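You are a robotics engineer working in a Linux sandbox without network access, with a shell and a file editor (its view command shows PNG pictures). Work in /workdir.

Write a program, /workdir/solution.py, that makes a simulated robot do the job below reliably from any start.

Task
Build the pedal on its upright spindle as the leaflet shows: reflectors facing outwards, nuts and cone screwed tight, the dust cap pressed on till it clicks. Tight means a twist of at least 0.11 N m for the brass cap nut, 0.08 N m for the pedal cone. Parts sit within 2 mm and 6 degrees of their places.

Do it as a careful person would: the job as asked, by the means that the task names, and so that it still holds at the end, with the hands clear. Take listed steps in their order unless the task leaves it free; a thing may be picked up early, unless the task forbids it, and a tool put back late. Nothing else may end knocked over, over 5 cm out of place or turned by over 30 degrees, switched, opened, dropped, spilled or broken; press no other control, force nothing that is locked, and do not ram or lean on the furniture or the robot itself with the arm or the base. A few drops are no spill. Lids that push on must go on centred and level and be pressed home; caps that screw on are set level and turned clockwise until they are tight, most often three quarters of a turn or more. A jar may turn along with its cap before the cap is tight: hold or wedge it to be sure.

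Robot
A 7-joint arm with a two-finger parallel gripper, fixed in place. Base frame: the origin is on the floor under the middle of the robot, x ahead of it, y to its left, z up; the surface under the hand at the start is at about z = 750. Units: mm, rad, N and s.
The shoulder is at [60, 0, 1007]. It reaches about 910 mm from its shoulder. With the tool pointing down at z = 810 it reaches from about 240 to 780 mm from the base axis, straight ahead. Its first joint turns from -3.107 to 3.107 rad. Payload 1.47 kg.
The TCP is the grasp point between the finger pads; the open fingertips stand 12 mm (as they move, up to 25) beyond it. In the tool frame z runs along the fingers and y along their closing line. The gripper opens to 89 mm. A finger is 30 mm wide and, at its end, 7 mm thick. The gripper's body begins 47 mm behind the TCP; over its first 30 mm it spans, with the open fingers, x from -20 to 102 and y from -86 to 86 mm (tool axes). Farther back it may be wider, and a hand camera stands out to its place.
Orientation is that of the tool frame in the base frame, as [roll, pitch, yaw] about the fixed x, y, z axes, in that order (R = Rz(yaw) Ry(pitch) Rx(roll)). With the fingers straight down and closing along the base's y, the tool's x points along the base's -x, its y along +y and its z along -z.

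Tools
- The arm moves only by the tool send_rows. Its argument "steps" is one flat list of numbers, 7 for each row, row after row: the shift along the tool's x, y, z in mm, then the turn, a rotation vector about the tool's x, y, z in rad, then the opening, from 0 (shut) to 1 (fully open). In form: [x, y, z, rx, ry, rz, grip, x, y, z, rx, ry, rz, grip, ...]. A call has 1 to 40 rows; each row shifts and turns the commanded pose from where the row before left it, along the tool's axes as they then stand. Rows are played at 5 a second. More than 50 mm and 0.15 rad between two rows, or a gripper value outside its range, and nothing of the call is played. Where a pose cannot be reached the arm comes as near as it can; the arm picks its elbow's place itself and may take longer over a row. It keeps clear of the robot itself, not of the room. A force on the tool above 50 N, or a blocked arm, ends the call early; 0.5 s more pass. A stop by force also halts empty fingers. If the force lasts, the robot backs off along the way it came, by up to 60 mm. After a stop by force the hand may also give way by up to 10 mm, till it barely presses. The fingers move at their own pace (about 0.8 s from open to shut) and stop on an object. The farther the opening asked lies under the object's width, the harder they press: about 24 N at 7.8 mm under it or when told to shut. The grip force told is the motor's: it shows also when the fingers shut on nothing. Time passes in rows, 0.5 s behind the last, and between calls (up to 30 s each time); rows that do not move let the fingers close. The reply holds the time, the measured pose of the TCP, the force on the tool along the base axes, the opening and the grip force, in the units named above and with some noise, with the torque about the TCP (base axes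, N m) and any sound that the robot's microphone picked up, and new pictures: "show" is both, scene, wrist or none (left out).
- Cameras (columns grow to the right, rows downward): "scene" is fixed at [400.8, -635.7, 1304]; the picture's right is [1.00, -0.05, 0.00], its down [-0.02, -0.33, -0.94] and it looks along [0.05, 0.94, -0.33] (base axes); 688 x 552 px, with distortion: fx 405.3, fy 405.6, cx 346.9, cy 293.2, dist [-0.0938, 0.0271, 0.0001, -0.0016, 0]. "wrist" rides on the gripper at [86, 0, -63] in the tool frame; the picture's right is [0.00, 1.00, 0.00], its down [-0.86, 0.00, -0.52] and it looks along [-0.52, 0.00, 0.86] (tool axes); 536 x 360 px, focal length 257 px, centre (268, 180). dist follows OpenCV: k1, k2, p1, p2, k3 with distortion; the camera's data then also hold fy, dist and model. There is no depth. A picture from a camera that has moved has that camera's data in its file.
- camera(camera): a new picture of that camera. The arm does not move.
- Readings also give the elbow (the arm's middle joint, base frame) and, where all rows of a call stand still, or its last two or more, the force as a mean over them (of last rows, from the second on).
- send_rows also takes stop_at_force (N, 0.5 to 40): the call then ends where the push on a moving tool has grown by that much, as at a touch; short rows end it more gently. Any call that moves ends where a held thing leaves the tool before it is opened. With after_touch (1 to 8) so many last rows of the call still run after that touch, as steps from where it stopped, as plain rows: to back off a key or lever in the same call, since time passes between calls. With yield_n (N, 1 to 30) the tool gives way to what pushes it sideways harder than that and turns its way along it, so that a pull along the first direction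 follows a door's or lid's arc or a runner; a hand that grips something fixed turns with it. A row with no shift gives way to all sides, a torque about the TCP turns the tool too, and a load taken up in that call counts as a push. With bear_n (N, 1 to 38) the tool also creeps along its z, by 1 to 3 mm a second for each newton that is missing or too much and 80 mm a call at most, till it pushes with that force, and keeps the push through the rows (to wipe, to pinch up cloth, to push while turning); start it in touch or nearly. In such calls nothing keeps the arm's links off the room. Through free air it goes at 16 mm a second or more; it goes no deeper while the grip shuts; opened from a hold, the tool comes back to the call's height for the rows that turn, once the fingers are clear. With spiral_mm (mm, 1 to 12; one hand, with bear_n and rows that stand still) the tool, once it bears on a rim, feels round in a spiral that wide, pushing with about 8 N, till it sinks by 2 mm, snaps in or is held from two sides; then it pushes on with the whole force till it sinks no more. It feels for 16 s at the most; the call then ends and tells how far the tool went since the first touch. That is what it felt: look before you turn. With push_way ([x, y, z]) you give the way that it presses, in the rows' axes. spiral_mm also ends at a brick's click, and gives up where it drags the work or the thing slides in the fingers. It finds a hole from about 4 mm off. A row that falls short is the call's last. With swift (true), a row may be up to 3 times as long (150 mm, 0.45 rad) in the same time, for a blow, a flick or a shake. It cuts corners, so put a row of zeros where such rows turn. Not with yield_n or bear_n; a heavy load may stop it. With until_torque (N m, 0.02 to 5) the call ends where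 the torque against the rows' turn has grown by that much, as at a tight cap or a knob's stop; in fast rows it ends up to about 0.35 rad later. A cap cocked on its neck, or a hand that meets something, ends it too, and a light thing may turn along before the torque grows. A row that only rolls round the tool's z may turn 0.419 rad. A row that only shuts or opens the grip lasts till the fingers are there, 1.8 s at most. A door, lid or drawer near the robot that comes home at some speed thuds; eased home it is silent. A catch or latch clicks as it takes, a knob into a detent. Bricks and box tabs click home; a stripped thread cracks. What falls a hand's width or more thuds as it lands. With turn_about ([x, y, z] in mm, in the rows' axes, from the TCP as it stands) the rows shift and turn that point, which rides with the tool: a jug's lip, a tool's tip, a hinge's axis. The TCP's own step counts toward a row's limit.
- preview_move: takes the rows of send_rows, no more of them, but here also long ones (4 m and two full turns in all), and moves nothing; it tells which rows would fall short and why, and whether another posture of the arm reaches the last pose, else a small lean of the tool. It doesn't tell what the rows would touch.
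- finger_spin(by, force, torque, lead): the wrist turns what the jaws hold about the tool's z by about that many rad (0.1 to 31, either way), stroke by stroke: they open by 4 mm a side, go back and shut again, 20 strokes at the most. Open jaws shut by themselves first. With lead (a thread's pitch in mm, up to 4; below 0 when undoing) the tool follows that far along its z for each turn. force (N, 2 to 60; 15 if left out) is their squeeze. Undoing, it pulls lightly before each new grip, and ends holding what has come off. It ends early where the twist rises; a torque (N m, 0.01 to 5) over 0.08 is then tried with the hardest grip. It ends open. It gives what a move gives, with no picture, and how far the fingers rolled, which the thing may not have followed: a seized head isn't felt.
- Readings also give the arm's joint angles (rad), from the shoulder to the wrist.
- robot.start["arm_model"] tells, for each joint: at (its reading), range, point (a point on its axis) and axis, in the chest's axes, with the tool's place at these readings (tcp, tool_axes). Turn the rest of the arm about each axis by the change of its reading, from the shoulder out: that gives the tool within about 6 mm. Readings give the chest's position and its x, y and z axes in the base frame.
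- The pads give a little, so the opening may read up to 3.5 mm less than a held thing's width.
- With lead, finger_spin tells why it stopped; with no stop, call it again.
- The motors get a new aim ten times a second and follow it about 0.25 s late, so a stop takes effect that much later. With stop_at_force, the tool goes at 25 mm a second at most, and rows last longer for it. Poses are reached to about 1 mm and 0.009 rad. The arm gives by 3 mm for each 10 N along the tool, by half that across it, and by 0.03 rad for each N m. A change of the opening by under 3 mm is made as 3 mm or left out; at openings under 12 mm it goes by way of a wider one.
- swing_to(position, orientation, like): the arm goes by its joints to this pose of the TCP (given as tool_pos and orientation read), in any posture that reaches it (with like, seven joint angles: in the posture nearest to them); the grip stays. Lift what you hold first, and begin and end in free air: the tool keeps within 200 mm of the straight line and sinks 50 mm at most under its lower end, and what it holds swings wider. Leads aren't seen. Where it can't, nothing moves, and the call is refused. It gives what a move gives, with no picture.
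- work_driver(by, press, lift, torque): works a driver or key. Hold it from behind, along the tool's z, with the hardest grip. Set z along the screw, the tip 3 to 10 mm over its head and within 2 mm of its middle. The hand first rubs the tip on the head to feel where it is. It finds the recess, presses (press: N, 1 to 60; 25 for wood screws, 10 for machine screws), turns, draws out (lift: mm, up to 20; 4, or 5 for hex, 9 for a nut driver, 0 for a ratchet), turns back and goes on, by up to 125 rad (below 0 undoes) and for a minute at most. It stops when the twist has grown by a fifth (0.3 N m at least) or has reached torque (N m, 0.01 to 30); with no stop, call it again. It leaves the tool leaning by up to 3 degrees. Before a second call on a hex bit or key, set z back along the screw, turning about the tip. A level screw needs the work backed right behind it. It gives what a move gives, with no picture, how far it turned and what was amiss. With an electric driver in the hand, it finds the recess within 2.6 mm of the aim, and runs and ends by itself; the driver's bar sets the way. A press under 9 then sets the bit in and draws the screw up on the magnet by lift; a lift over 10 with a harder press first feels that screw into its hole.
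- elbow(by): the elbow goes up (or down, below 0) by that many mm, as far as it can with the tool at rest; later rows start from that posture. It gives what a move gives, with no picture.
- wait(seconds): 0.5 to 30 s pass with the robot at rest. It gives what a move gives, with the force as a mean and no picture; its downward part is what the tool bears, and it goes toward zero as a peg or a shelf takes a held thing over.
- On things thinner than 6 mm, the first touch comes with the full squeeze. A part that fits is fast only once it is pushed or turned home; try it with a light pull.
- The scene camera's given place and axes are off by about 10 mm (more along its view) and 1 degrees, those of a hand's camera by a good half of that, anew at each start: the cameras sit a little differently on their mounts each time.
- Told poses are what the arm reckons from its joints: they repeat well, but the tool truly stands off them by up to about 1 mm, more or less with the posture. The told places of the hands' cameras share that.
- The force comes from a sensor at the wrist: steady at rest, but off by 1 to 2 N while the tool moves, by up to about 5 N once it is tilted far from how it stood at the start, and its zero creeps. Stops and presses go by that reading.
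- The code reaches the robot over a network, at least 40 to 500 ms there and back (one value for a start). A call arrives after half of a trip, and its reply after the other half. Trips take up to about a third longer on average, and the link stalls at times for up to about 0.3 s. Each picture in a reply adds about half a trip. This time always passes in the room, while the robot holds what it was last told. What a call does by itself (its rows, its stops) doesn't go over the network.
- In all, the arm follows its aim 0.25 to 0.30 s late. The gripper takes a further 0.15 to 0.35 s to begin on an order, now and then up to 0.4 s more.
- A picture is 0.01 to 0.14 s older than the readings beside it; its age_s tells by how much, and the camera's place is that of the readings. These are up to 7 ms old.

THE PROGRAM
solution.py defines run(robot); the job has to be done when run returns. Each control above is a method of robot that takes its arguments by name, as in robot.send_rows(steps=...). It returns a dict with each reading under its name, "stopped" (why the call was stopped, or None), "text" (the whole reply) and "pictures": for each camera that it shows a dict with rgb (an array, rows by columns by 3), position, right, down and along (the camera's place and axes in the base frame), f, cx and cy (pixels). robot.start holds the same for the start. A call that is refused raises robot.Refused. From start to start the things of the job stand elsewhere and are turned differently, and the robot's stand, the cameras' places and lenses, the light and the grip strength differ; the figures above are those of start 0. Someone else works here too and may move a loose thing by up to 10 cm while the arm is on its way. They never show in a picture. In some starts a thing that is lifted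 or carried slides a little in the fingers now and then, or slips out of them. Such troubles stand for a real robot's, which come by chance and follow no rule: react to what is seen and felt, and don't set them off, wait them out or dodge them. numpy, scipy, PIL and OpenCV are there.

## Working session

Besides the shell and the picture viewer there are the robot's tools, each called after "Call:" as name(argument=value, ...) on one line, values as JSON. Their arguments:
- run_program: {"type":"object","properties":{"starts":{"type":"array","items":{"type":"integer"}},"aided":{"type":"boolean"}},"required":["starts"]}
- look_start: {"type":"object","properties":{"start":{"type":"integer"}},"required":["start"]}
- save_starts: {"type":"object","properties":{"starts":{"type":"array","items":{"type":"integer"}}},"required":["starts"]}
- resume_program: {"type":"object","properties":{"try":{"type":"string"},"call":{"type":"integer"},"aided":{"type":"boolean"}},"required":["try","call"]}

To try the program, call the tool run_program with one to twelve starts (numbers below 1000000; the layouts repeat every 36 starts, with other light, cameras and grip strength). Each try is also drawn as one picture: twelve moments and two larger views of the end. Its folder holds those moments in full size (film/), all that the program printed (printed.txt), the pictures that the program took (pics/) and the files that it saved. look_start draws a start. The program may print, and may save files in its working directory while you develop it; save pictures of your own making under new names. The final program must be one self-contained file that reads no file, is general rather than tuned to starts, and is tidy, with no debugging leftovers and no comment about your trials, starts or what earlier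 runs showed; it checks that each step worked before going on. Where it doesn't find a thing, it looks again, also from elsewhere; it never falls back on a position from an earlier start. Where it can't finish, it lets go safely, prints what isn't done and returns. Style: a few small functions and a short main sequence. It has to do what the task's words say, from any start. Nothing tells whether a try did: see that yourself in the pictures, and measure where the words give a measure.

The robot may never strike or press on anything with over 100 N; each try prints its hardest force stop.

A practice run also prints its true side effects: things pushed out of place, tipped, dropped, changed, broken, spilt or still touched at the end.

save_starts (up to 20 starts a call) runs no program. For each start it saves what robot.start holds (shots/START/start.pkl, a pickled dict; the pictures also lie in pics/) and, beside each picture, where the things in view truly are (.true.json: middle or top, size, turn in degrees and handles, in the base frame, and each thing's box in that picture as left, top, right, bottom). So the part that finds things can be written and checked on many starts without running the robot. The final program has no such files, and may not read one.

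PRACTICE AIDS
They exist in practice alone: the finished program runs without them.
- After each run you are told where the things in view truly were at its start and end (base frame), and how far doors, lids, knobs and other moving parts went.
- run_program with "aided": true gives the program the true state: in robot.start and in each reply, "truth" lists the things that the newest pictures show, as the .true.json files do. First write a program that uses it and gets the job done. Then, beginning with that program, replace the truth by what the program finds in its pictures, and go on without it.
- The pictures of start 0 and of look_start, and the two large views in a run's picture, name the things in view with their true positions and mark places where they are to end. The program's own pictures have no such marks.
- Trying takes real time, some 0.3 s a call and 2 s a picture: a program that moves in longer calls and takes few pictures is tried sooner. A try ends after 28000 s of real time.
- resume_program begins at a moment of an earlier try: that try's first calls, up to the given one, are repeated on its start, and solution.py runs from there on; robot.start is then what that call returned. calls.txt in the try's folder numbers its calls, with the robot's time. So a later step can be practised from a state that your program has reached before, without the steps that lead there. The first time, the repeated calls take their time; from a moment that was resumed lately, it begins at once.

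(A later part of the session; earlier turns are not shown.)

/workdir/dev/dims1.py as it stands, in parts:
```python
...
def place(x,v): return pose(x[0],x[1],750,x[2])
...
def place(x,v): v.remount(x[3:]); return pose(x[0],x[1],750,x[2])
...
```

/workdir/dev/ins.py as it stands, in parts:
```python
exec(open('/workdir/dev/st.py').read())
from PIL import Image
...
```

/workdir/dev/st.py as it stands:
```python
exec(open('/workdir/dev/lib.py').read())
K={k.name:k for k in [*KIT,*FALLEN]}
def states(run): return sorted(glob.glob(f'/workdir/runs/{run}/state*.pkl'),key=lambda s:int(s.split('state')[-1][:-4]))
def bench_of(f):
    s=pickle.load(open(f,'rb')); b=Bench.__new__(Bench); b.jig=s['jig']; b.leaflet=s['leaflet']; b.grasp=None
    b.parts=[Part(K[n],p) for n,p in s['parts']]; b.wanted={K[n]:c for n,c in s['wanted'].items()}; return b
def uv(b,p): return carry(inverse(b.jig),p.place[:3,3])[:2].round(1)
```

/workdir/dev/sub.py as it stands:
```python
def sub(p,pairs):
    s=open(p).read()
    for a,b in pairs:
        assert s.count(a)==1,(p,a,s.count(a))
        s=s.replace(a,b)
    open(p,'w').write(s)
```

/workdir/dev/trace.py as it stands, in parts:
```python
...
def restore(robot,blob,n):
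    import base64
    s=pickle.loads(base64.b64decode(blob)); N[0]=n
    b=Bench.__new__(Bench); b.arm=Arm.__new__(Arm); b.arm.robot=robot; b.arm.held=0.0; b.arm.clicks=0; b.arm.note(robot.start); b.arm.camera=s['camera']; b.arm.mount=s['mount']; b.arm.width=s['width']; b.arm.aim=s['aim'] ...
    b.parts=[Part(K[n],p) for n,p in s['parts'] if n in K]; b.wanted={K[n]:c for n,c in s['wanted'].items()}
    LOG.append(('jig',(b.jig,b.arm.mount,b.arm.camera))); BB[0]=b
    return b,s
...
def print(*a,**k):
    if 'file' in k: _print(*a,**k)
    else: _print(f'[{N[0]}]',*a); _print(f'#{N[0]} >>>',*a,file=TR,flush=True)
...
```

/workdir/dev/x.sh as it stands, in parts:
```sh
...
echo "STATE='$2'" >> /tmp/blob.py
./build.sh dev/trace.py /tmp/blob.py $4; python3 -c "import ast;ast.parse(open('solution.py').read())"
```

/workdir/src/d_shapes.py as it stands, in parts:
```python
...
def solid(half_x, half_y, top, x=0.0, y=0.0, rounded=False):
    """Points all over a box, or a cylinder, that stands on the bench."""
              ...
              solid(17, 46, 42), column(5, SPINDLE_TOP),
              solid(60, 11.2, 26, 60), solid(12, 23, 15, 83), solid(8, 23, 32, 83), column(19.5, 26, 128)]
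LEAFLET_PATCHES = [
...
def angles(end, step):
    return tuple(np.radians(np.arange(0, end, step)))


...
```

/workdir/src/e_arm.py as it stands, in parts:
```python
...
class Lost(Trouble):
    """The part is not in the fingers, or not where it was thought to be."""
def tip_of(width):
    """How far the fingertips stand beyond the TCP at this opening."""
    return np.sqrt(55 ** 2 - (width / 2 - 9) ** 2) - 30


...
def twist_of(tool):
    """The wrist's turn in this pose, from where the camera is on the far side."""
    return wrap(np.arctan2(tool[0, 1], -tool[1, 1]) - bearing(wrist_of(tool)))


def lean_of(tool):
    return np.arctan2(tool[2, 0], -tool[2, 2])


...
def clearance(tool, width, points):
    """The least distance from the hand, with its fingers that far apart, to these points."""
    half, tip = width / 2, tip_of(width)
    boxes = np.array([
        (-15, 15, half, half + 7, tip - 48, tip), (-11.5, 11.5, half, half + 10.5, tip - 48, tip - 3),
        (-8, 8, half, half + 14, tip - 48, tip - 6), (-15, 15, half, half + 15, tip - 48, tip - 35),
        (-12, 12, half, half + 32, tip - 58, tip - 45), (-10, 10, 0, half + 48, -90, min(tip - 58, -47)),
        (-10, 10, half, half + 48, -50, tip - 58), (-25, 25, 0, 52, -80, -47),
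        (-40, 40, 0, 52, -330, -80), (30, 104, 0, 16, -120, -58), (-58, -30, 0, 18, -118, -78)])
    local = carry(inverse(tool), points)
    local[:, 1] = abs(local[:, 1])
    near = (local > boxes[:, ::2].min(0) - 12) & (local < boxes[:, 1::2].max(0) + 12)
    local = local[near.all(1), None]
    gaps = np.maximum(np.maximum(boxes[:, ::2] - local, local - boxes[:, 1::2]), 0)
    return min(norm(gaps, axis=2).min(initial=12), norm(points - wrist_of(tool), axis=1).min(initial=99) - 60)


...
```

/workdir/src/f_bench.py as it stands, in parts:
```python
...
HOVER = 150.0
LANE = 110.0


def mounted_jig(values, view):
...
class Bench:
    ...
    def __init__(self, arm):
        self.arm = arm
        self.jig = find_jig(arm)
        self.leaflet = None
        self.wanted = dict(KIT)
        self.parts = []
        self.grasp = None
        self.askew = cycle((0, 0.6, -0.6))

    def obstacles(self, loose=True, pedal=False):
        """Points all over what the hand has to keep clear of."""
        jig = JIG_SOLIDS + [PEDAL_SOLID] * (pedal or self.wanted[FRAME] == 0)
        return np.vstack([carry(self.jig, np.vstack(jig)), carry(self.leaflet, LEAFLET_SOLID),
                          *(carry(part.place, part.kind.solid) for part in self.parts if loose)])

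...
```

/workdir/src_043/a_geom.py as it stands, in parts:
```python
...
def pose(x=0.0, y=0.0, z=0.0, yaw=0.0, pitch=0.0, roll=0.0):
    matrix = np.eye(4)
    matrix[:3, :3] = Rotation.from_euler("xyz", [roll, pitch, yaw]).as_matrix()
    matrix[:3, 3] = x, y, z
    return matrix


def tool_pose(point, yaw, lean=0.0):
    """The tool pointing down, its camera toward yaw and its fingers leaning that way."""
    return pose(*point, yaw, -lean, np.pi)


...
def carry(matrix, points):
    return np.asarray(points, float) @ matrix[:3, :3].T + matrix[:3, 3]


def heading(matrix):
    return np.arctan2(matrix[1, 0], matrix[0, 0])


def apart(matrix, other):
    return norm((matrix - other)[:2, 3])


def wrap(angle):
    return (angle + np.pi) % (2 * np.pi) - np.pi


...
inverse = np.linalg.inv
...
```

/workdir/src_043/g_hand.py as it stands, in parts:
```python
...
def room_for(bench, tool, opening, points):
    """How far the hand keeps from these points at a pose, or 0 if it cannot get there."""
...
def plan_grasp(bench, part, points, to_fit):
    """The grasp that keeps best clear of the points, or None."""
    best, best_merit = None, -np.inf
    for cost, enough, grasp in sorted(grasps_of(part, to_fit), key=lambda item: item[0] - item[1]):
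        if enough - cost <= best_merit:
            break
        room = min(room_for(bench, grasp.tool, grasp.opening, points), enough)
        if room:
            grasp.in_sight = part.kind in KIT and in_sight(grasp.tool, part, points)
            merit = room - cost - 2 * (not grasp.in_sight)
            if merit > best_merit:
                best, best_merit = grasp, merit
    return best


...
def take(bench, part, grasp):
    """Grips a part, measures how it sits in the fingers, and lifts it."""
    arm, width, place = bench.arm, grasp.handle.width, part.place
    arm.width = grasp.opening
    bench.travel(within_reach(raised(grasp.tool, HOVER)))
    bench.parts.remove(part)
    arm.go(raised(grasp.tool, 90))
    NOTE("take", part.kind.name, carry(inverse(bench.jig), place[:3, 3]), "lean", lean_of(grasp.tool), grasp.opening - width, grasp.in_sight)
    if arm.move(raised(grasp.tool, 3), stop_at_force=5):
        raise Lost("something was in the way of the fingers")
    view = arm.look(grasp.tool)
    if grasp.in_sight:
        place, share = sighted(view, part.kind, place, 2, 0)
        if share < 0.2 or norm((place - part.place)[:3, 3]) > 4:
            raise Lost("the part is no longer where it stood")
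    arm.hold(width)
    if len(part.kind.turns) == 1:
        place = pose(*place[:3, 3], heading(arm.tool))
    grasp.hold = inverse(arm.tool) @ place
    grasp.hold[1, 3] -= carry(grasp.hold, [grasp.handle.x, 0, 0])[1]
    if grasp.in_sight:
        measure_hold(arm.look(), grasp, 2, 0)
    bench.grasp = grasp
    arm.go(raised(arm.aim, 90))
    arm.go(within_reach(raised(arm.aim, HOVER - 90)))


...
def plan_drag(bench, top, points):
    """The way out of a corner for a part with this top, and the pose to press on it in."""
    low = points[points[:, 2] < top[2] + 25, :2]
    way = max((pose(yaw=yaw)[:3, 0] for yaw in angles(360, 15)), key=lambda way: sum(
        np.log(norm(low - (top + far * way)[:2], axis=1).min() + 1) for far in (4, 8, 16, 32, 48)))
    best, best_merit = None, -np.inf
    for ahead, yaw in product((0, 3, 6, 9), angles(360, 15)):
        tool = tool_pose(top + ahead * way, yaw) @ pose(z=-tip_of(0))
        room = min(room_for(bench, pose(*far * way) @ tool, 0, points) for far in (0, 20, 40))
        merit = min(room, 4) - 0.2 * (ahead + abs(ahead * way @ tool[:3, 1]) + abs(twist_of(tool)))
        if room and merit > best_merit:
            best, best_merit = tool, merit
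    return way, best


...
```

Call:
resume_program(try="046_start221", call=112, aided=true)

```text
start 221: the program ran to its end; ended at 483 s after 92 calls; force stops 0; side effects: none; picture: runs/047_start221/film.png
truly, at the start (base frame, mm): pedal ball cage middle [587.0, 12.0, 753.0], turned -113.0 degrees; pedal frame middle [317.0, 277.0, 791.0], turned -33.0 degrees; pedal barrel middle [423.0, 380.0, 778.0], turned -98.0 degrees; rubber pedal block middle [190.0, 320.0, 783.0], turned -93.0 degrees; rubber pedal block middle [433.0, 237.0, 783.0], turned 24.0 degrees; pedal end plate middle [791.0, -13.0, 756.0], turned -160.0 degrees; pedal ball cage middle [554.0, 214.0, 753.0], turned -95.0 degrees; brass cap nut middle [711.0, -110.0, 756.0], turned -40.0 degrees; brass cap nut middle [651.0, 120.0, 756.0], turned 48.0 degrees; pedal cone middle [603.0, -89.0, 755.0], turned -74.0 degrees; pedal dust cap middle [715.0, 33.0, 766.0], turned 24.0 degrees
truly, at the end (base frame, mm): pedal ball cage middle [587.0, 12.0, 753.0], turned -113.0 degrees; pedal frame middle [317.0, 277.0, 791.0], turned -33.0 degrees; pedal barrel middle [423.0, 380.0, 778.0], turned -98.0 degrees; rubber pedal block middle [190.0, 320.0, 783.0], turned -93.0 degrees; rubber pedal block middle [433.0, 237.0, 783.0], turned 24.0 degrees; pedal end plate middle [791.0, -13.0, 756.0], turned -160.0 degrees; pedal ball cage middle [554.0, 214.0, 753.0], turned -95.0 degrees; brass cap nut middle [711.0, -110.0, 756.0], turned -40.0 degrees; brass cap nut middle [651.0, 120.0, 756.0], turned 48.0 degrees; pedal cone middle [603.0, -89.0, 755.0], turned -74.0 degrees; pedal dust cap middle [715.0, 33.0, 766.0], turned 24.0 degrees; pedal leaflet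 middle [685.0, 352.0, 883.0], turned -41.0 degrees
[141] #141 outer [(np.float64(52.3), np.float64(-45.5), None), (np.float64(52.4), np.float64(-42.8), None), (np.float64(52.2), np.float64(-41.5), np.float64(18.6)), (np.float64(52.0), np.float64(-40.4), np.float64(18.6)), (np.float64(52.1), np.float64(-38.1), np.float64(18.5)), (np.float64(52.4), np.float64(-36.1), np.float64(18.5)), (np.float64(51.4), np.float64(-35.6), np.float64(24.3)), (np.float64(52.4), np.float64(-32.1), np.float64(26.4)), (np.float64(52.3), np.float64(-29.6), np.float64(26.3))]
[158] #158 side [(np.float64(52.0), np.float64(-31.1), None), (np.float64(51.8), np.float64(-29.1), np.float64(26.0)), (np.float64(51.9), np.float64(-27.5), np.float64(26.3)), (np.float64(52.1), np.float64(-26.4), np.float64(26.1)), (np.float64(52.3), np.float64(-24.0), np.float64(26.1))]
[176] #176 clamp end [(np.float64(82.7), np.float64(-44.3), None), (np.float64(82.7), np.float64(-42.4), None), (np.float64(83.1), np.float64(-40.7), None), (np.float64(83.1), np.float64(-38.6), np.float64(30.0)), (np.float64(82.6), np.float64(-37.2), np.float64(30.0)), (np.float64(82.4), np.float64(-36.4), np.float64(30.2))]
[203] #203 clamp side [(np.float64(54.5), np.float64(-31.9), None), (np.float64(56.0), np.float64(-32.7), None), (np.float64(57.7), np.float64(-32.6), None), (np.float64(60.3), np.float64(-32.6), None), (np.float64(62.0), np.float64(-32.6), None), (np.float64(63.2), np.float64(-33.0), np.float64(12.1)), (np.float64(66.1), np.float64(-32.8), np.float64(14.0)), (np.float64(67.7), np.float64(-32.8), np.float64(14.1)), (np.float64(69.5), np.float64(-32.5), np.float64(29.2))]
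```

```bash
cd /workdir && python3 - <<'E'
exec(open('dev/sub.py').read())
sub('src/d_shapes.py',[('solid(60, 11.2, 26, 60), solid(12, 23, 15, 83), solid(8, 23, 32, 83)','solid(60, 15, 26, 60), solid(12, 24.5, 15, 83), solid(8, 24.5, 32, 83)')])
sub('src/e_arm.py',[('(-8, 8, half, half + 14, tip - 48, tip - 6), (-15, 15, half, half + 15, tip - 48, tip - 35)','(-8, 8, half, half + 15.5, tip - 48, tip - 6), (-15, 15, half, half + 15.5, tip - 48, tip - 35)')])
sub('src/f_bench.py',[('''        self.grasp = None
        self.askew''','''        self.grasp = None
        self.margin = MARGIN
        self.askew'''),('LANE = 110.0\n','LANE = 110.0\nMARGIN = 2.0\n')])
sub('src/g_hand.py',[('''        if room:
            grasp.in_sight''','''        if room > bench.margin or room == enough > bench.margin - 1:
            grasp.in_sight'''),
])
E
grep -n "room" src/g_hand.py
```

```text
20:def room_for(bench, tool, opening, points):
25:    room = clearance(tool, opening, points)
29:    return room * (room > 2 and all(clearance(step, opening, points) > 2 for step in way))
58:        room = min(room_for(bench, grasp.tool, grasp.opening, points), enough)
59:        if room > bench.margin or room == enough > bench.margin - 1:
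61:            merit = room - cost - 2 * (not grasp.in_sight)
139:            if (room_for(bench, tool, grasp.opening, points) > 10
174:        room = min(room_for(bench, pose(*far * way) @ tool, 0, points) for far in (0, 20, 40))
175:        merit = min(room, 4) - 0.2 * (ahead + abs(ahead * way @ tool[:3, 1]) + abs(twist_of(tool)))
176:        if room and merit > best_merit:
187:        raise Trouble(f"there is no room for the fingers at the {part.kind.name}")
```

```bash
cd /workdir && python3 - <<'E'
exec(open('dev/sub.py').read())
sub('src/g_hand.py',[('''        room = min(room_for(bench, grasp.tool, grasp.opening, points), enough)
        if room > bench.margin or room == enough > bench.margin - 1:
''','''        room = room_for(bench, grasp.tool, grasp.opening, points)
        if room > bench.margin:
'''),('merit = room - cost - 2','merit = min(room, enough) - cost - 2'),
('return room * (room > 2 and all(clearance(step, opening, points) > 2 for step in way))','return room * (room > MARGIN and all(clearance(step, opening, points) > MARGIN for step in way))'),
('''        raise Lost("something was in the way of the fingers")
''','''        bench.margin = min(bench.margin + 1.5, 5)
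        raise Lost("something was in the way of the fingers")
    bench.margin = MARGIN
''')])
sub('dev/trace.py',[('b.grasp=None;','b.grasp=None; b.margin=MARGIN;')])
sub('dev/st.py',[('b.grasp=None','b.grasp=None; b.margin=MARGIN')])
E
cat > dev/t_x.py <<'E'
exec(open('/workdir/dev/st.py').read())
for d in sorted(glob.glob('/workdir/runs/04[0346]_start*')):
    run=d.split('/')[-1]
    if not states(run): continue
    b=bench_of(states(run)[0]); pts=b.obstacles(False)
    for p in b.parts:
        if apart(p.place,b.jig)<150 or abs(uv(b,p)[0])>90:
            own=np.vstack([pts,carry(p.place,p.kind.solid)])
            if not plan_grasp(b,p,own,False):
                b2=bench_of(states(run)[0]); b2.parts=[q for q in b2.parts if apart(q.place,p.place)>1]
                way,tool=plan_drag(b2,carry(p.place,[0,0,p.kind.solid[:,2].max()]),b2.obstacles())
                print(run,p.kind.name,uv(b,p),'drag',tool is not None,(b.jig[:3,:3].T@way)[:2])
E
time python3 dev/t_x.py
```

```text
040_start52 cap nut [53.8 25.3] drag True [0.26  0.966]
040_start54 ball cage [55.3 24. ] drag False [0.259 0.966]
043_start68 ball cage [48.  31.6] drag True [0.506 0.863]
043_start88 cap nut [53.8 25. ] drag True [0.258 0.966]
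043_start90 ball cage [55.3 24.3] drag False [0.261 0.965]
046_start212 ball cage [47.8 31.8] drag True [0.502 0.865]
real	2m24.307s
user	2m7.010s
sys	0m14.570s
```

```bash
cd /workdir && python3 - <<'E'
exec(open('dev/sub.py').read())
sub('src/g_hand.py',[('''    for ahead, yaw in product((0, 3, 6, 9), angles(360, 15)):
        tool = tool_pose(top + ahead * way, yaw) @ pose(z=-tip_of(0))
        room = min(room_for(bench, pose(*far * way) @ tool, 0, points) for far in (0, 20, 40))
        merit = min(room, 4) - 0.2 * (ahead + abs(ahead * way @ tool[:3, 1]) + abs(twist_of(tool)))
        if room and merit > best_merit:
            best, best_merit = tool, merit
''','''    for inset, aside, yaw in product((0, -5, 5, -10, 10), (0, -3, 3), angles(360, 15)):
        tool = tool_pose(top, yaw) @ pose(inset, aside, -tip_of(0))
        cost = 0.2 * (abs(inset) + 2 * abs(aside) + abs(twist_of(tool)))
        if 4 - cost > best_merit and room_for(bench, tool, 0, points):
            room = min(room_for(bench, pose(*far * way) @ tool, 0, points) for far in (0, 20, 40))
            if room and min(room, 4) - cost > best_merit:
                best, best_merit = tool, min(room, 4) - cost
''')])
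E
cat > dev/t_x.py <<'E'
exec(open('/workdir/dev/st.py').read())
for run in ['040_start52','040_start54','043_start68','046_start217','046_start221']:
    b=bench_of(states(run)[0]); pts=b.obstacles(False)
    for p in b.parts:
        if 30<uv(b,p)[0]<80 and abs(uv(b,p)[1])<50:
            own=np.vstack([pts,carry(p.place,p.kind.solid)])
            for b.margin in (2,3.5,5):
                g=plan_grasp(b,p,own,False); print(b.margin,g and (round(wrap(heading(g.tool)-heading(b.jig)),2),round(lean_of(g.tool),2),round(g.opening-g.handle.width),round(room_for(b,g.tool,g.opening,pts),1)),end='; ')
            b2=bench_of(states(run)[0]); b2.parts=[q for q in b2.parts if apart(q.place,p.place)>1]; t=time.time()
            way,tool=plan_drag(b2,carry(p.place,[0,0,p.kind.solid[:,2].max()]),b2.obstacles())
            print(run,p.kind.name,uv(b,p),'drag',tool is not None and carry(inverse(tool),p.place[:3,3]),(b.jig[:3,:3].T@way)[:2],round(time.time()-t,1))
E
time python3 dev/t_x.py; ./build.sh dev/trace.py
```

```text
2 None; 3.5 None; 5 None; 040_start52 cap nut [53.8 25.3] drag [-10.      0.     37.259] [0.26  0.966] 1.4
2 None; 3.5 None; 5 None; 040_start54 ball cage [55.3 24. ] drag [10.     0.    31.259] [0.259 0.966] 2.5
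2 None; 3.5 None; 5 None; 043_start68 ball cage [48.  31.6] drag [ 5.     0.    31.259] [0.506 0.863] 1.2
2 (np.float64(1.57), np.float64(0.0), 14, np.float64(4.6)); 3.5 (np.float64(1.57), np.float64(0.0), 14, np.float64(4.6)); 5 None; 046_start217 ball cage [65.  35.4] drag [10.    -0.    31.259] [0.258 0.966] 2.0
2 (np.float64(1.05), np.float64(-0.12), 8, np.float64(3.2)); 3.5 None; 5 None; 046_start221 ball cage [52.5 40. ] drag [ 0.     0.    31.259] [0.497 0.868] 0.3
real	1m39.863s
user	1m24.120s
sys	0m15.814s
```

Call:
run_program(starts=[217,221,224,225,226,227,228,229,230,231,232,233], aided=true)

```text
start 217: the program ran to its end; ended at 1337 s after 586 calls; force stops 0; side effects: none; picture: runs/048_start217/film.png
truly, at the start (base frame, mm): pedal ball cage middle [636.0, 149.0, 753.0], turned -59.0 degrees; pedal frame middle [454.0, 230.0, 791.0], turned 157.0 degrees; pedal barrel middle [284.0, 223.0, 778.0], turned 19.0 degrees; rubber pedal block middle [436.0, 355.0, 783.0], turned 132.0 degrees; rubber pedal block middle [529.0, 263.0, 783.0], turned -92.0 degrees; pedal end plate middle [555.0, 0.0, 756.0], turned 154.0 degrees; pedal ball cage middle [544.0, 185.0, 753.0], turned -113.0 degrees; brass cap nut middle [840.0, -46.0, 756.0], turned -111.0 degrees; brass cap nut middle [445.0, 125.0, 756.0], turned -57.0 degrees; pedal cone middle [765.0, -42.0, 755.0], turned -20.0 degrees; pedal dust cap middle [728.0, -114.0, 766.0], turned -128.0 degrees
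truly, at the end (base frame, mm): pedal frame middle [615.0, 78.0, 827.0], turned 134.0 degrees; pedal barrel middle [615.0, 78.0, 827.0], turned -75.0 degrees; rubber pedal block middle [637.0, 55.0, 823.0], turned -46.0 degrees; rubber pedal block middle [594.0, 101.0, 823.0], turned 134.0 degrees; pedal end plate middle [615.0, 78.0, 862.0], turned 134.0 degrees; brass cap nut middle [637.0, 56.0, 866.0], turned -169.0 degrees; brass cap nut middle [594.0, 100.0, 866.0], turned -168.0 degrees; pedal dust cap middle [615.0, 78.0, 876.0], turned -154.0 degrees; pedal leaflet middle [778.0, 254.0, 883.0], turned -44.0 degrees
[352] Looking again: the part slipped out of the fingers.
[405] Looking again: the part is no longer where it stood.
[583] The pedal is built.

start 221: the program ran to its end; ended at 1168 s after 510 calls; force stops 0; side effects: none; picture: runs/048_start221/film.png
truly, at the start (base frame, mm): pedal ball cage middle [587.0, 12.0, 753.0], turned -113.0 degrees; pedal frame middle [317.0, 277.0, 791.0], turned -33.0 degrees; pedal barrel middle [423.0, 380.0, 778.0], turned -98.0 degrees; rubber pedal block middle [190.0, 320.0, 783.0], turned -93.0 degrees; rubber pedal block middle [433.0, 237.0, 783.0], turned 24.0 degrees; pedal end plate middle [791.0, -13.0, 756.0], turned -160.0 degrees; pedal ball cage middle [554.0, 214.0, 753.0], turned -95.0 degrees; brass cap nut middle [711.0, -110.0, 756.0], turned -40.0 degrees; brass cap nut middle [651.0, 120.0, 756.0], turned 48.0 degrees; pedal cone middle [603.0, -89.0, 755.0], turned -74.0 degrees; pedal dust cap middle [715.0, 33.0, 766.0], turned 24.0 degrees
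truly, at the end (base frame, mm): pedal frame middle [545.0, 149.0, 827.0], turned -46.0 degrees; rubber pedal block middle [567.0, 126.0, 823.0], turned -47.0 degrees; rubber pedal block middle [522.0, 171.0, 823.0], turned 134.0 degrees; pedal end plate middle [545.0, 148.0, 862.0], turned 134.0 degrees; brass cap nut middle [566.0, 126.0, 866.0], turned 88.0 degrees; brass cap nut middle [523.0, 171.0, 866.0], turned 25.0 degrees; pedal dust cap middle [545.0, 148.0, 876.0], turned -21.0 degrees; pedal leaflet middle [685.0, 352.0, 883.0], turned -41.0 degrees
[507] The pedal is built.

start 224: the program ran to its end; ended at 1084 s after 502 calls; force stops 0; side effects: none; picture: runs/048_start224/film.png
truly, at the start (base frame, mm): pedal ball cage middle [305.0, 298.0, 753.0], turned 40.0 degrees; pedal frame middle [398.0, 263.0, 791.0], turned -138.0 degrees; pedal barrel middle [218.0, 662.0, 778.0], turned 180.0 degrees; rubber pedal block middle [83.0, 424.0, 783.0], turned 3.0 degrees; rubber pedal block middle [147.0, 548.0, 783.0], turned -73.0 degrees; pedal end plate middle [286.0, 451.0, 756.0], turned 179.0 degrees; pedal ball cage middle [221.0, 298.0, 753.0], turned 50.0 degrees; brass cap nut middle [401.0, 82.0, 756.0], turned -94.0 degrees; brass cap nut middle [463.0, 198.0, 756.0], turned -153.0 degrees; pedal cone middle [454.0, 321.0, 755.0], turned -33.0 degrees; pedal dust cap middle [652.0, 151.0, 766.0], turned -82.0 degrees
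truly, at the end (base frame, mm): pedal frame middle [333.0, 361.0, 827.0], turned -46.0 degrees; pedal barrel middle [332.0, 361.0, 827.0], turned -121.0 degrees; rubber pedal block middle [310.0, 384.0, 823.0], turned 135.0 degrees; rubber pedal block middle [355.0, 338.0, 823.0], turned -46.0 degrees; pedal end plate middle [333.0, 361.0, 862.0], turned -46.0 degrees; brass cap nut middle [354.0, 339.0, 866.0], turned 11.0 degrees; brass cap nut middle [311.0, 383.0, 866.0], turned 120.0 degrees; pedal dust cap middle [333.0, 361.0, 876.0], turned 39.0 degrees; pedal leaflet middle [472.0, 563.0, 883.0], turned -44.0 degrees
truly, parts that move: light switch rocker turns from -7 (shut) to 7 (open) degrees: 7 at the start, 7 to 7 on the way, 7 at the end
[499] The pedal is built.

start 225: the program ran to its end; ended at 1087 s after 478 calls; force stops 0; side effects: none; picture: runs/048_start225/film.png
truly, at the start (base frame, mm): pedal ball cage middle [240.0, 352.0, 753.0], turned -83.0 degrees; pedal frame middle [368.0, 452.0, 791.0], turned 39.0 degrees; pedal barrel middle [500.0, 345.0, 778.0], turned -26.0 degrees; rubber pedal block middle [323.0, 347.0, 783.0], turned -121.0 degrees; rubber pedal block middle [315.0, 639.0, 783.0], turned 143.0 degrees; pedal end plate middle [627.0, 125.0, 756.0], turned 97.0 degrees; pedal ball cage middle [295.0, 474.0, 753.0], turned -150.0 degrees; brass cap nut middle [659.0, 26.0, 756.0], turned 178.0 degrees; brass cap nut middle [399.0, 237.0, 756.0], turned 50.0 degrees; pedal cone middle [533.0, 302.0, 755.0], turned 37.0 degrees; pedal dust cap middle [541.0, 244.0, 766.0], turned 53.0 degrees
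truly, at the end (base frame, mm): pedal frame middle [439.0, 325.0, 827.0], turned -45.0 degrees; rubber pedal block middle [416.0, 348.0, 823.0], turned 135.0 degrees; pedal end plate middle [439.0, 325.0, 862.0], turned -46.0 degrees; brass cap nut middle [461.0, 303.0, 866.0], turned -69.0 degrees; brass cap nut middle [417.0, 347.0, 866.0], turned -17.0 degrees; pedal dust cap middle [439.0, 325.0, 876.0], turned -21.0 degrees; pedal leaflet middle [585.0, 529.0, 883.0], turned -45.0 degrees
[475] The pedal is built.

start 226: the program ran to its end; ended at 1754 s after 771 calls; force stops 0; side effects: none; picture: runs/048_start226/film.png
truly, at the start (base frame, mm): pedal ball cage middle [312.0, 479.0, 753.0], turned -73.0 degrees; pedal frame middle [395.0, 462.0, 791.0], turned 16.0 degrees; pedal barrel middle [360.0, 299.0, 778.0], turned 112.0 degrees; rubber pedal block middle [268.0, 589.0, 783.0], turned 149.0 degrees; rubber pedal block middle [161.0, 434.0, 783.0], turned 68.0 degrees; pedal end plate middle [397.0, 195.0, 756.0], turned -128.0 degrees; pedal ball cage middle [518.0, 41.0, 753.0], turned -49.0 degrees; brass cap nut middle [658.0, 266.0, 756.0], turned -172.0 degrees; brass cap nut middle [274.0, 338.0, 756.0], turned 102.0 degrees; pedal cone middle [453.0, 303.0, 755.0], turned -150.0 degrees; pedal dust cap middle [738.0, 164.0, 766.0], turned 44.0 degrees; pedal leaflet middle [588.0, 514.0, 883.0], turned -44.0 degrees
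truly, at the end (base frame, mm): pedal frame middle [403.0, 361.0, 827.0], turned -45.0 degrees; pedal barrel middle [403.0, 361.0, 827.0], turned -27.0 degrees; rubber pedal block middle [425.0, 339.0, 823.0], turned -45.0 degrees; rubber pedal block middle [380.0, 383.0, 823.0], turned 135.0 degrees; pedal end plate middle [403.0, 361.0, 862.0], turned -45.0 degrees; brass cap nut middle [425.0, 339.0, 866.0], turned -113.0 degrees; brass cap nut middle [381.0, 383.0, 866.0], turned 6.0 degrees; pedal dust cap middle [403.0, 361.0, 876.0], turned 160.0 degrees; pedal leaflet middle [588.0, 514.0, 883.0], turned -44.0 degrees
truly, parts that move: light switch rocker turns from -7 (shut) to 7 (open) degrees: 7 at the start, 7 to 7 on the way, 7 at the end
[128] Looking again: the part slipped out of the fingers.
[236] Looking again: the part slipped out of the fingers.
[322] Looking again: the part is no longer where it stood.
[727] Taking the part anew: the part did not go on.
[768] The pedal is built.

start 227: the program ran to its end; ended at 1262 s after 559 calls; force stops 0; side effects: none; picture: runs/048_start227/film.png
truly, at the start (base frame, mm): pedal ball cage middle [583.0, -108.0, 753.0], turned -91.0 degrees; pedal frame middle [262.0, -440.0, 791.0], turned -109.0 degrees; pedal barrel middle [397.0, -467.0, 778.0], turned -121.0 degrees; rubber pedal block middle [329.0, -230.0, 783.0], turned -47.0 degrees; rubber pedal block middle [289.0, 28.0, 783.0], turned -37.0 degrees; pedal end plate middle [266.0, -665.0, 756.0], turned -109.0 degrees; pedal ball cage middle [433.0, -342.0, 753.0], turned -169.0 degrees; brass cap nut middle [332.0, -596.0, 756.0], turned 58.0 degrees; brass cap nut middle [263.0, -559.0, 756.0],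 turned -126.0 degrees; pedal cone middle [320.0, -533.0, 755.0], turned 133.0 degrees; pedal dust cap middle [478.0, -695.0, 766.0], turned 36.0 degrees; pedal leaflet middle [640.0, -385.0, 883.0], turned -92.0 degrees
truly, at the end (base frame, mm): pedal frame middle [390.0, -380.0, 827.0], turned -91.0 degrees; rubber pedal block middle [390.0, -349.0, 823.0], turned 89.0 degrees; rubber pedal block middle [390.0, -412.0, 823.0], turned -92.0 degrees; pedal end plate middle [390.0, -380.0, 862.0], turned -91.0 degrees; brass cap nut middle [390.0, -411.0, 866.0], turned -149.0 degrees; brass cap nut middle [391.0, -349.0, 866.0], turned -152.0 degrees; pedal dust cap middle [390.0, -380.0, 876.0], turned 7.0 degrees; pedal leaflet middle [640.0, -385.0, 883.0], turned -92.0 degrees
[345] Looking again: the part is no longer where it stood.
[556] The pedal is built.

start 228: the program ran to its end; ended at 2653 s after 914 calls; force stops 0; side effects: none; picture: runs/048_start228/film.png
truly, at the start (base frame, mm): pedal ball cage middle [365.0, -395.0, 753.0], turned -64.0 degrees; pedal frame middle [526.0, -154.0, 791.0], turned -31.0 degrees; pedal barrel middle [321.0, -231.0, 778.0], turned 96.0 degrees; rubber pedal block middle [325.0, -71.0, 783.0], turned -15.0 degrees; rubber pedal block middle [347.0, 171.0, 783.0], turned -106.0 degrees; pedal end plate middle [453.0, -384.0, 756.0], turned 116.0 degrees; pedal ball cage middle [527.0, -296.0, 753.0], turned -35.0 degrees; brass cap nut middle [379.0, -488.0, 756.0], turned 69.0 degrees; brass cap nut middle [438.0, -34.0, 756.0], turned -100.0 degrees; pedal cone middle [401.0, -308.0, 755.0], turned -151.0 degrees; pedal dust cap middle [494.0, -510.0, 766.0], turned -24.0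 degrees; pedal leaflet middle [693.0, -152.0, 883.0], turned -91.0 degrees
truly, at the end (base frame, mm): pedal ball cage middle [365.0, -395.0, 753.0], turned -64.0 degrees; pedal frame middle [576.0, -212.0, 789.0], turned 118.0 degrees; pedal barrel middle [321.0, -231.0, 778.0], turned 96.0 degrees; rubber pedal block middle [325.0, -71.0, 783.0], turned -15.0 degrees; rubber pedal block middle [347.0, 171.0, 783.0], turned -106.0 degrees; pedal end plate middle [453.0, -384.0, 756.0], turned 116.0 degrees; pedal ball cage middle [440.0, -230.0, 787.0], turned -70.0 degrees; brass cap nut middle [379.0, -488.0, 756.0], turned 69.0 degrees; brass cap nut middle [438.0, -34.0, 756.0], turned -100.0 degrees; pedal cone middle [499.0, 121.0, 755.0], turned -32.0 degrees; pedal dust cap middle [494.0, -510.0, 766.0], turned -24.0 degrees
[111] Looking again: the part is no longer where it stood.
[185] Looking again: the part slipped out of the fingers.
[262] Looking again: the frame was not found.
[344] Looking again: the frame was not found.
[425] Looking again: the frame was not found.
[505] Looking again: the frame was not found.
[584] Looking again: the frame was not found.
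[665] Looking again: the frame was not found.
[745] Looking again: the frame was not found.
[829] Looking again: the frame was not found.
[911] Looking again: the frame was not found.
[911] Stopped: too many attempts failed. Not done: frame, barrel, first rubber block, second rubber block, end plate, first cap nut, second cap nut, upper ball cage, cone, dust cap.

start 229: the program ran to its end; ended at 1344 s after 512 calls; force stops 0; side effects: none; picture: runs/048_start229/film.png
truly, at the start (base frame, mm): pedal ball cage middle [543.0, 280.0, 753.0], turned -78.0 degrees; pedal frame middle [466.0, 209.0, 791.0], turned 57.0 degrees; pedal barrel middle [127.0, 584.0, 778.0], turned -3.0 degrees; rubber pedal block middle [262.0, 320.0, 783.0], turned 69.0 degrees; rubber pedal block middle [233.0, 462.0, 783.0], turned 142.0 degrees; pedal end plate middle [436.0, 71.0, 756.0], turned -52.0 degrees; pedal ball cage middle [318.0, 396.0, 753.0], turned 11.0 degrees; brass cap nut middle [405.0, 356.0, 756.0], turned 125.0 degrees; brass cap nut middle [671.0, 19.0, 756.0], turned 115.0 degrees; pedal cone middle [577.0, 134.0, 755.0], turned -82.0 degrees; pedal dust cap middle [332.0, 258.0, 766.0], turned -174.0 degrees; pedal leaflet middle [582.0, 469.0, 883.0], turned -45.0 degrees
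truly, at the end (base frame, mm): pedal frame middle [403.0, 290.0, 827.0], turned 134.0 degrees; rubber pedal block middle [381.0, 312.0, 823.0], turned 134.0 degrees; rubber pedal block middle [425.0, 268.0, 823.0], turned -46.0 degrees; pedal end plate middle [403.0, 290.0, 862.0], turned -46.0 degrees; brass cap nut middle [382.0, 312.0, 866.0], turned -18.0 degrees; brass cap nut middle [425.0, 268.0, 866.0], turned -124.0 degrees; pedal dust cap middle [403.0, 290.0, 876.0], turned 82.0 degrees; pedal leaflet middle [582.0, 469.0, 883.0], turned -45.0 degrees
[247] Looking again: the part is no longer where it stood.
[509] The pedal is built.

start 230: the program ran to its end; ended at 2554 s after 954 calls; force stops 0; side effects: none; picture: runs/048_start230/film.png
truly, at the start (base frame, mm): pedal ball cage middle [107.0, 437.0, 753.0], turned -145.0 degrees; pedal frame middle [354.0, 378.0, 791.0], turned -157.0 degrees; pedal barrel middle [225.0, 367.0, 778.0], turned -49.0 degrees; rubber pedal block middle [176.0, 477.0, 783.0], turned -120.0 degrees; rubber pedal block middle [214.0, 422.0, 783.0], turned -175.0 degrees; pedal end plate middle [341.0, 189.0, 756.0], turned -151.0 degrees; pedal ball cage middle [529.0, 235.0, 753.0], turned 78.0 degrees; brass cap nut middle [215.0, 327.0, 756.0], turned -74.0 degrees; brass cap nut middle [670.0, 82.0, 756.0], turned -177.0 degrees; pedal cone middle [757.0, 137.0, 755.0], turned -124.0 degrees; pedal dust cap middle [685.0, 143.0, 766.0], turned -107.0 degrees
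truly, at the end (base frame, mm): pedal ball cage middle [107.0, 437.0, 753.0], turned -145.0 degrees; pedal frame middle [374.0, 324.0, 771.0], turned -137.0 degrees; pedal barrel middle [225.0, 367.0, 778.0], turned -49.0 degrees; rubber pedal block middle [176.0, 477.0, 783.0], turned -120.0 degrees; rubber pedal block middle [214.0, 422.0, 783.0], turned -175.0 degrees; pedal end plate middle [496.0, 142.0, 756.0], turned -150.0 degrees; pedal ball cage middle [403.0, 290.0, 787.0], turned 16.0 degrees; brass cap nut middle [215.0, 327.0, 756.0], turned -74.0 degrees; brass cap nut middle [670.0, 82.0, 756.0], turned -177.0 degrees; pedal cone middle [757.0, 137.0, 755.0], turned -124.0 degrees; pedal dust cap middle [685.0, 143.0, 766.0], turned -107.0 degrees; pedal leaflet middle [570.0, 471.0, 883.0], turned -48.0 degrees
[154] Looking again: the part slipped out of the fingers.
[232] Looking again: the frame was not found.
[331] Looking again: the frame was not found.
[409] Looking again: the frame was not found.
[497] Looking again: the frame was not found.
[586] Looking again: the frame was not found.
[679] Looking again: the frame was not found.
[764] Looking again: the frame was not found.
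[862] Looking again: the frame was not found.
[951] Looking again: the frame was not found.
[951] Stopped: too many attempts failed. Not done: frame, barrel, first rubber block, second rubber block, end plate, first cap nut, second cap nut, upper ball cage, cone, dust cap.

start 231: the program ran to its end; ended at 1259 s after 531 calls; force stops 0; side effects: none; picture: runs/048_start231/film.png
truly, at the start (base frame, mm): pedal ball cage middle [165.0, 572.0, 753.0], turned 170.0 degrees; pedal frame middle [544.0, 390.0, 791.0], turned -150.0 degrees; pedal barrel middle [359.0, 627.0, 778.0], turned 153.0 degrees; rubber pedal block middle [361.0, 498.0, 783.0], turned -5.0 degrees; rubber pedal block middle [291.0, 472.0, 783.0], turned 89.0 degrees; pedal end plate middle [449.0, 259.0, 756.0], turned 131.0 degrees; pedal ball cage middle [482.0, 339.0, 753.0], turned -9.0 degrees; brass cap nut middle [713.0, 455.0, 756.0], turned -38.0 degrees; brass cap nut middle [468.0, 508.0, 756.0], turned 165.0 degrees; pedal cone middle [578.0, 351.0, 755.0], turned -62.0 degrees; pedal dust cap middle [586.0, 237.0, 766.0], turned -105.0 degrees
truly, at the end (base frame, mm): pedal frame middle [474.0, 431.0, 827.0], turned 134.0 degrees; pedal barrel middle [474.0, 431.0, 827.0], turned -158.0 degrees; rubber pedal block middle [452.0, 454.0, 823.0], turned 134.0 degrees; rubber pedal block middle [496.0, 409.0, 823.0], turned -46.0 degrees; pedal end plate middle [474.0, 431.0, 862.0], turned -46.0 degrees; brass cap nut middle [496.0, 409.0, 866.0], turned 26.0 degrees; brass cap nut middle [452.0, 454.0, 866.0], turned -2.0 degrees; pedal dust cap middle [474.0, 431.0, 876.0], turned 1.0 degrees; pedal leaflet middle [574.0, 666.0, 883.0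], turned -40.0 degrees
[253] Looking again: the part is no longer where it stood.
[528] The pedal is built.

start 232: the program ran to its end; ended at 1225 s after 552 calls; force stops 0; side effects: none; picture: runs/048_start232/film.png
truly, at the start (base frame, mm): pedal ball cage middle [128.0, -329.0, 753.0], turned 157.0 degrees; pedal frame middle [418.0, -26.0, 791.0], turned 78.0 degrees; pedal barrel middle [375.0, -257.0, 778.0], turned 88.0 degrees; rubber pedal block middle [322.0, -196.0, 783.0], turned 178.0 degrees; rubber pedal block middle [441.0, -261.0, 783.0], turned 154.0 degrees; pedal end plate middle [292.0, -286.0, 756.0], turned -160.0 degrees; pedal ball cage middle [302.0, -480.0, 753.0], turned 70.0 degrees; brass cap nut middle [311.0, -388.0, 756.0], turned 76.0 degrees; brass cap nut middle [362.0, -424.0, 756.0], turned -100.0 degrees; pedal cone middle [225.0, -478.0, 755.0], turned -57.0 degrees; pedal dust cap middle [19.0, -580.0, 766.0], turned -58.0 degrees; pedal leaflet middle [433.0, -537.0, 883.0], turned -135.0 degrees
truly, at the end (base frame, mm): pedal frame middle [254.0, -368.0, 827.0], turned 44.0 degrees; pedal barrel middle [254.0, -368.0, 827.0], turned -19.0 degrees; rubber pedal block middle [277.0, -346.0, 823.0], turned 44.0 degrees; rubber pedal block middle [232.0, -390.0, 823.0], turned -136.0 degrees; pedal end plate middle [254.0, -368.0, 862.0], turned 44.0 degrees; brass cap nut middle [232.0, -390.0, 866.0], turned 75.0 degrees; brass cap nut middle [277.0, -346.0, 866.0], turned -124.0 degrees; pedal dust cap middle [254.0, -368.0, 876.0], turned -103.0 degrees; pedal leaflet middle [433.0, -537.0, 883.0], turned -135.0 degrees
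[549] The pedal is built.

start 233: the program ran to its end; ended at 1346 s after 534 calls; force stops 0; side effects: none; picture: runs/048_start233/film.png
truly, at the start (base frame, mm): pedal ball cage middle [489.0, 150.0, 753.0], turned -13.0 degrees; pedal frame middle [468.0, -90.0, 791.0], turned -94.0 degrees; pedal barrel middle [622.0, -90.0, 778.0], turned 135.0 degrees; rubber pedal block middle [525.0, 6.0, 783.0], turned -144.0 degrees; rubber pedal block middle [548.0, -50.0, 783.0], turned 161.0 degrees; pedal end plate middle [767.0, -430.0, 756.0], turned 118.0 degrees; pedal ball cage middle [452.0, -273.0, 753.0], turned -84.0 degrees; brass cap nut middle [475.0, -2.0, 756.0], turned -14.0 degrees; brass cap nut middle [613.0, -168.0, 756.0], turned 138.0 degrees; pedal cone middle [495.0, -381.0, 755.0], turned -80.0 degrees; pedal dust cap middle [517.0, -226.0, 766.0], turned -28.0 degrees
truly, at the end (base frame, mm): pedal frame middle [540.0, -130.0, 827.0], turned -91.0 degrees; pedal barrel middle [540.0, -130.0, 827.0], turned 134.0 degrees; rubber pedal block middle [540.0, -99.0, 823.0], turned 90.0 degrees; rubber pedal block middle [540.0, -162.0, 823.0], turned -90.0 degrees; pedal end plate middle [540.0, -130.0, 862.0], turned 89.0 degrees; brass cap nut middle [541.0, -99.0, 866.0], turned -120.0 degrees; brass cap nut middle [540.0, -161.0, 866.0], turned -32.0 degrees; pedal dust cap middle [540.0, -130.0, 876.0], turned -88.0 degrees; pedal leaflet middle [785.0, -96.0, 883.0], turned -91.0 degrees
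truly, parts that move: light switch rocker turns from -7 (shut) to 7 (open) degrees: 7 at the start, 7 to 7 on the way, 7 at the end
[531] The pedal is built.
```

```bash
cd /workdir && ls && wc -l src/*.py && ls runs | tail -30 && cat build.sh
```

```text
build.sh
dev
lay.py
pics
runs
shots
solution.py
src
src_036
src_043
start0
   64 src/a_geom.py
  125 src/b_view.py
  125 src/c_edges.py
  236 src/d_shapes.py
  218 src/e_arm.py
  239 src/f_bench.py
  246 src/g_hand.py
  250 src/h_fit.py
 1503 total
044_start208
044_start209
044_start210
044_start211
045_start208
046_start212
046_start213
046_start214
046_start215
046_start216
046_start217
046_start218
046_start219
046_start220
046_start221
046_start222
046_start223
047_start221
048_start217
048_start221
048_start224
048_start225
048_start226
048_start227
048_start228
048_start229
048_start230
048_start231
048_start232
048_start233
#!/bin/sh
cd /workdir; cat src/[a-y]_*.py "$@" > solution.py
```

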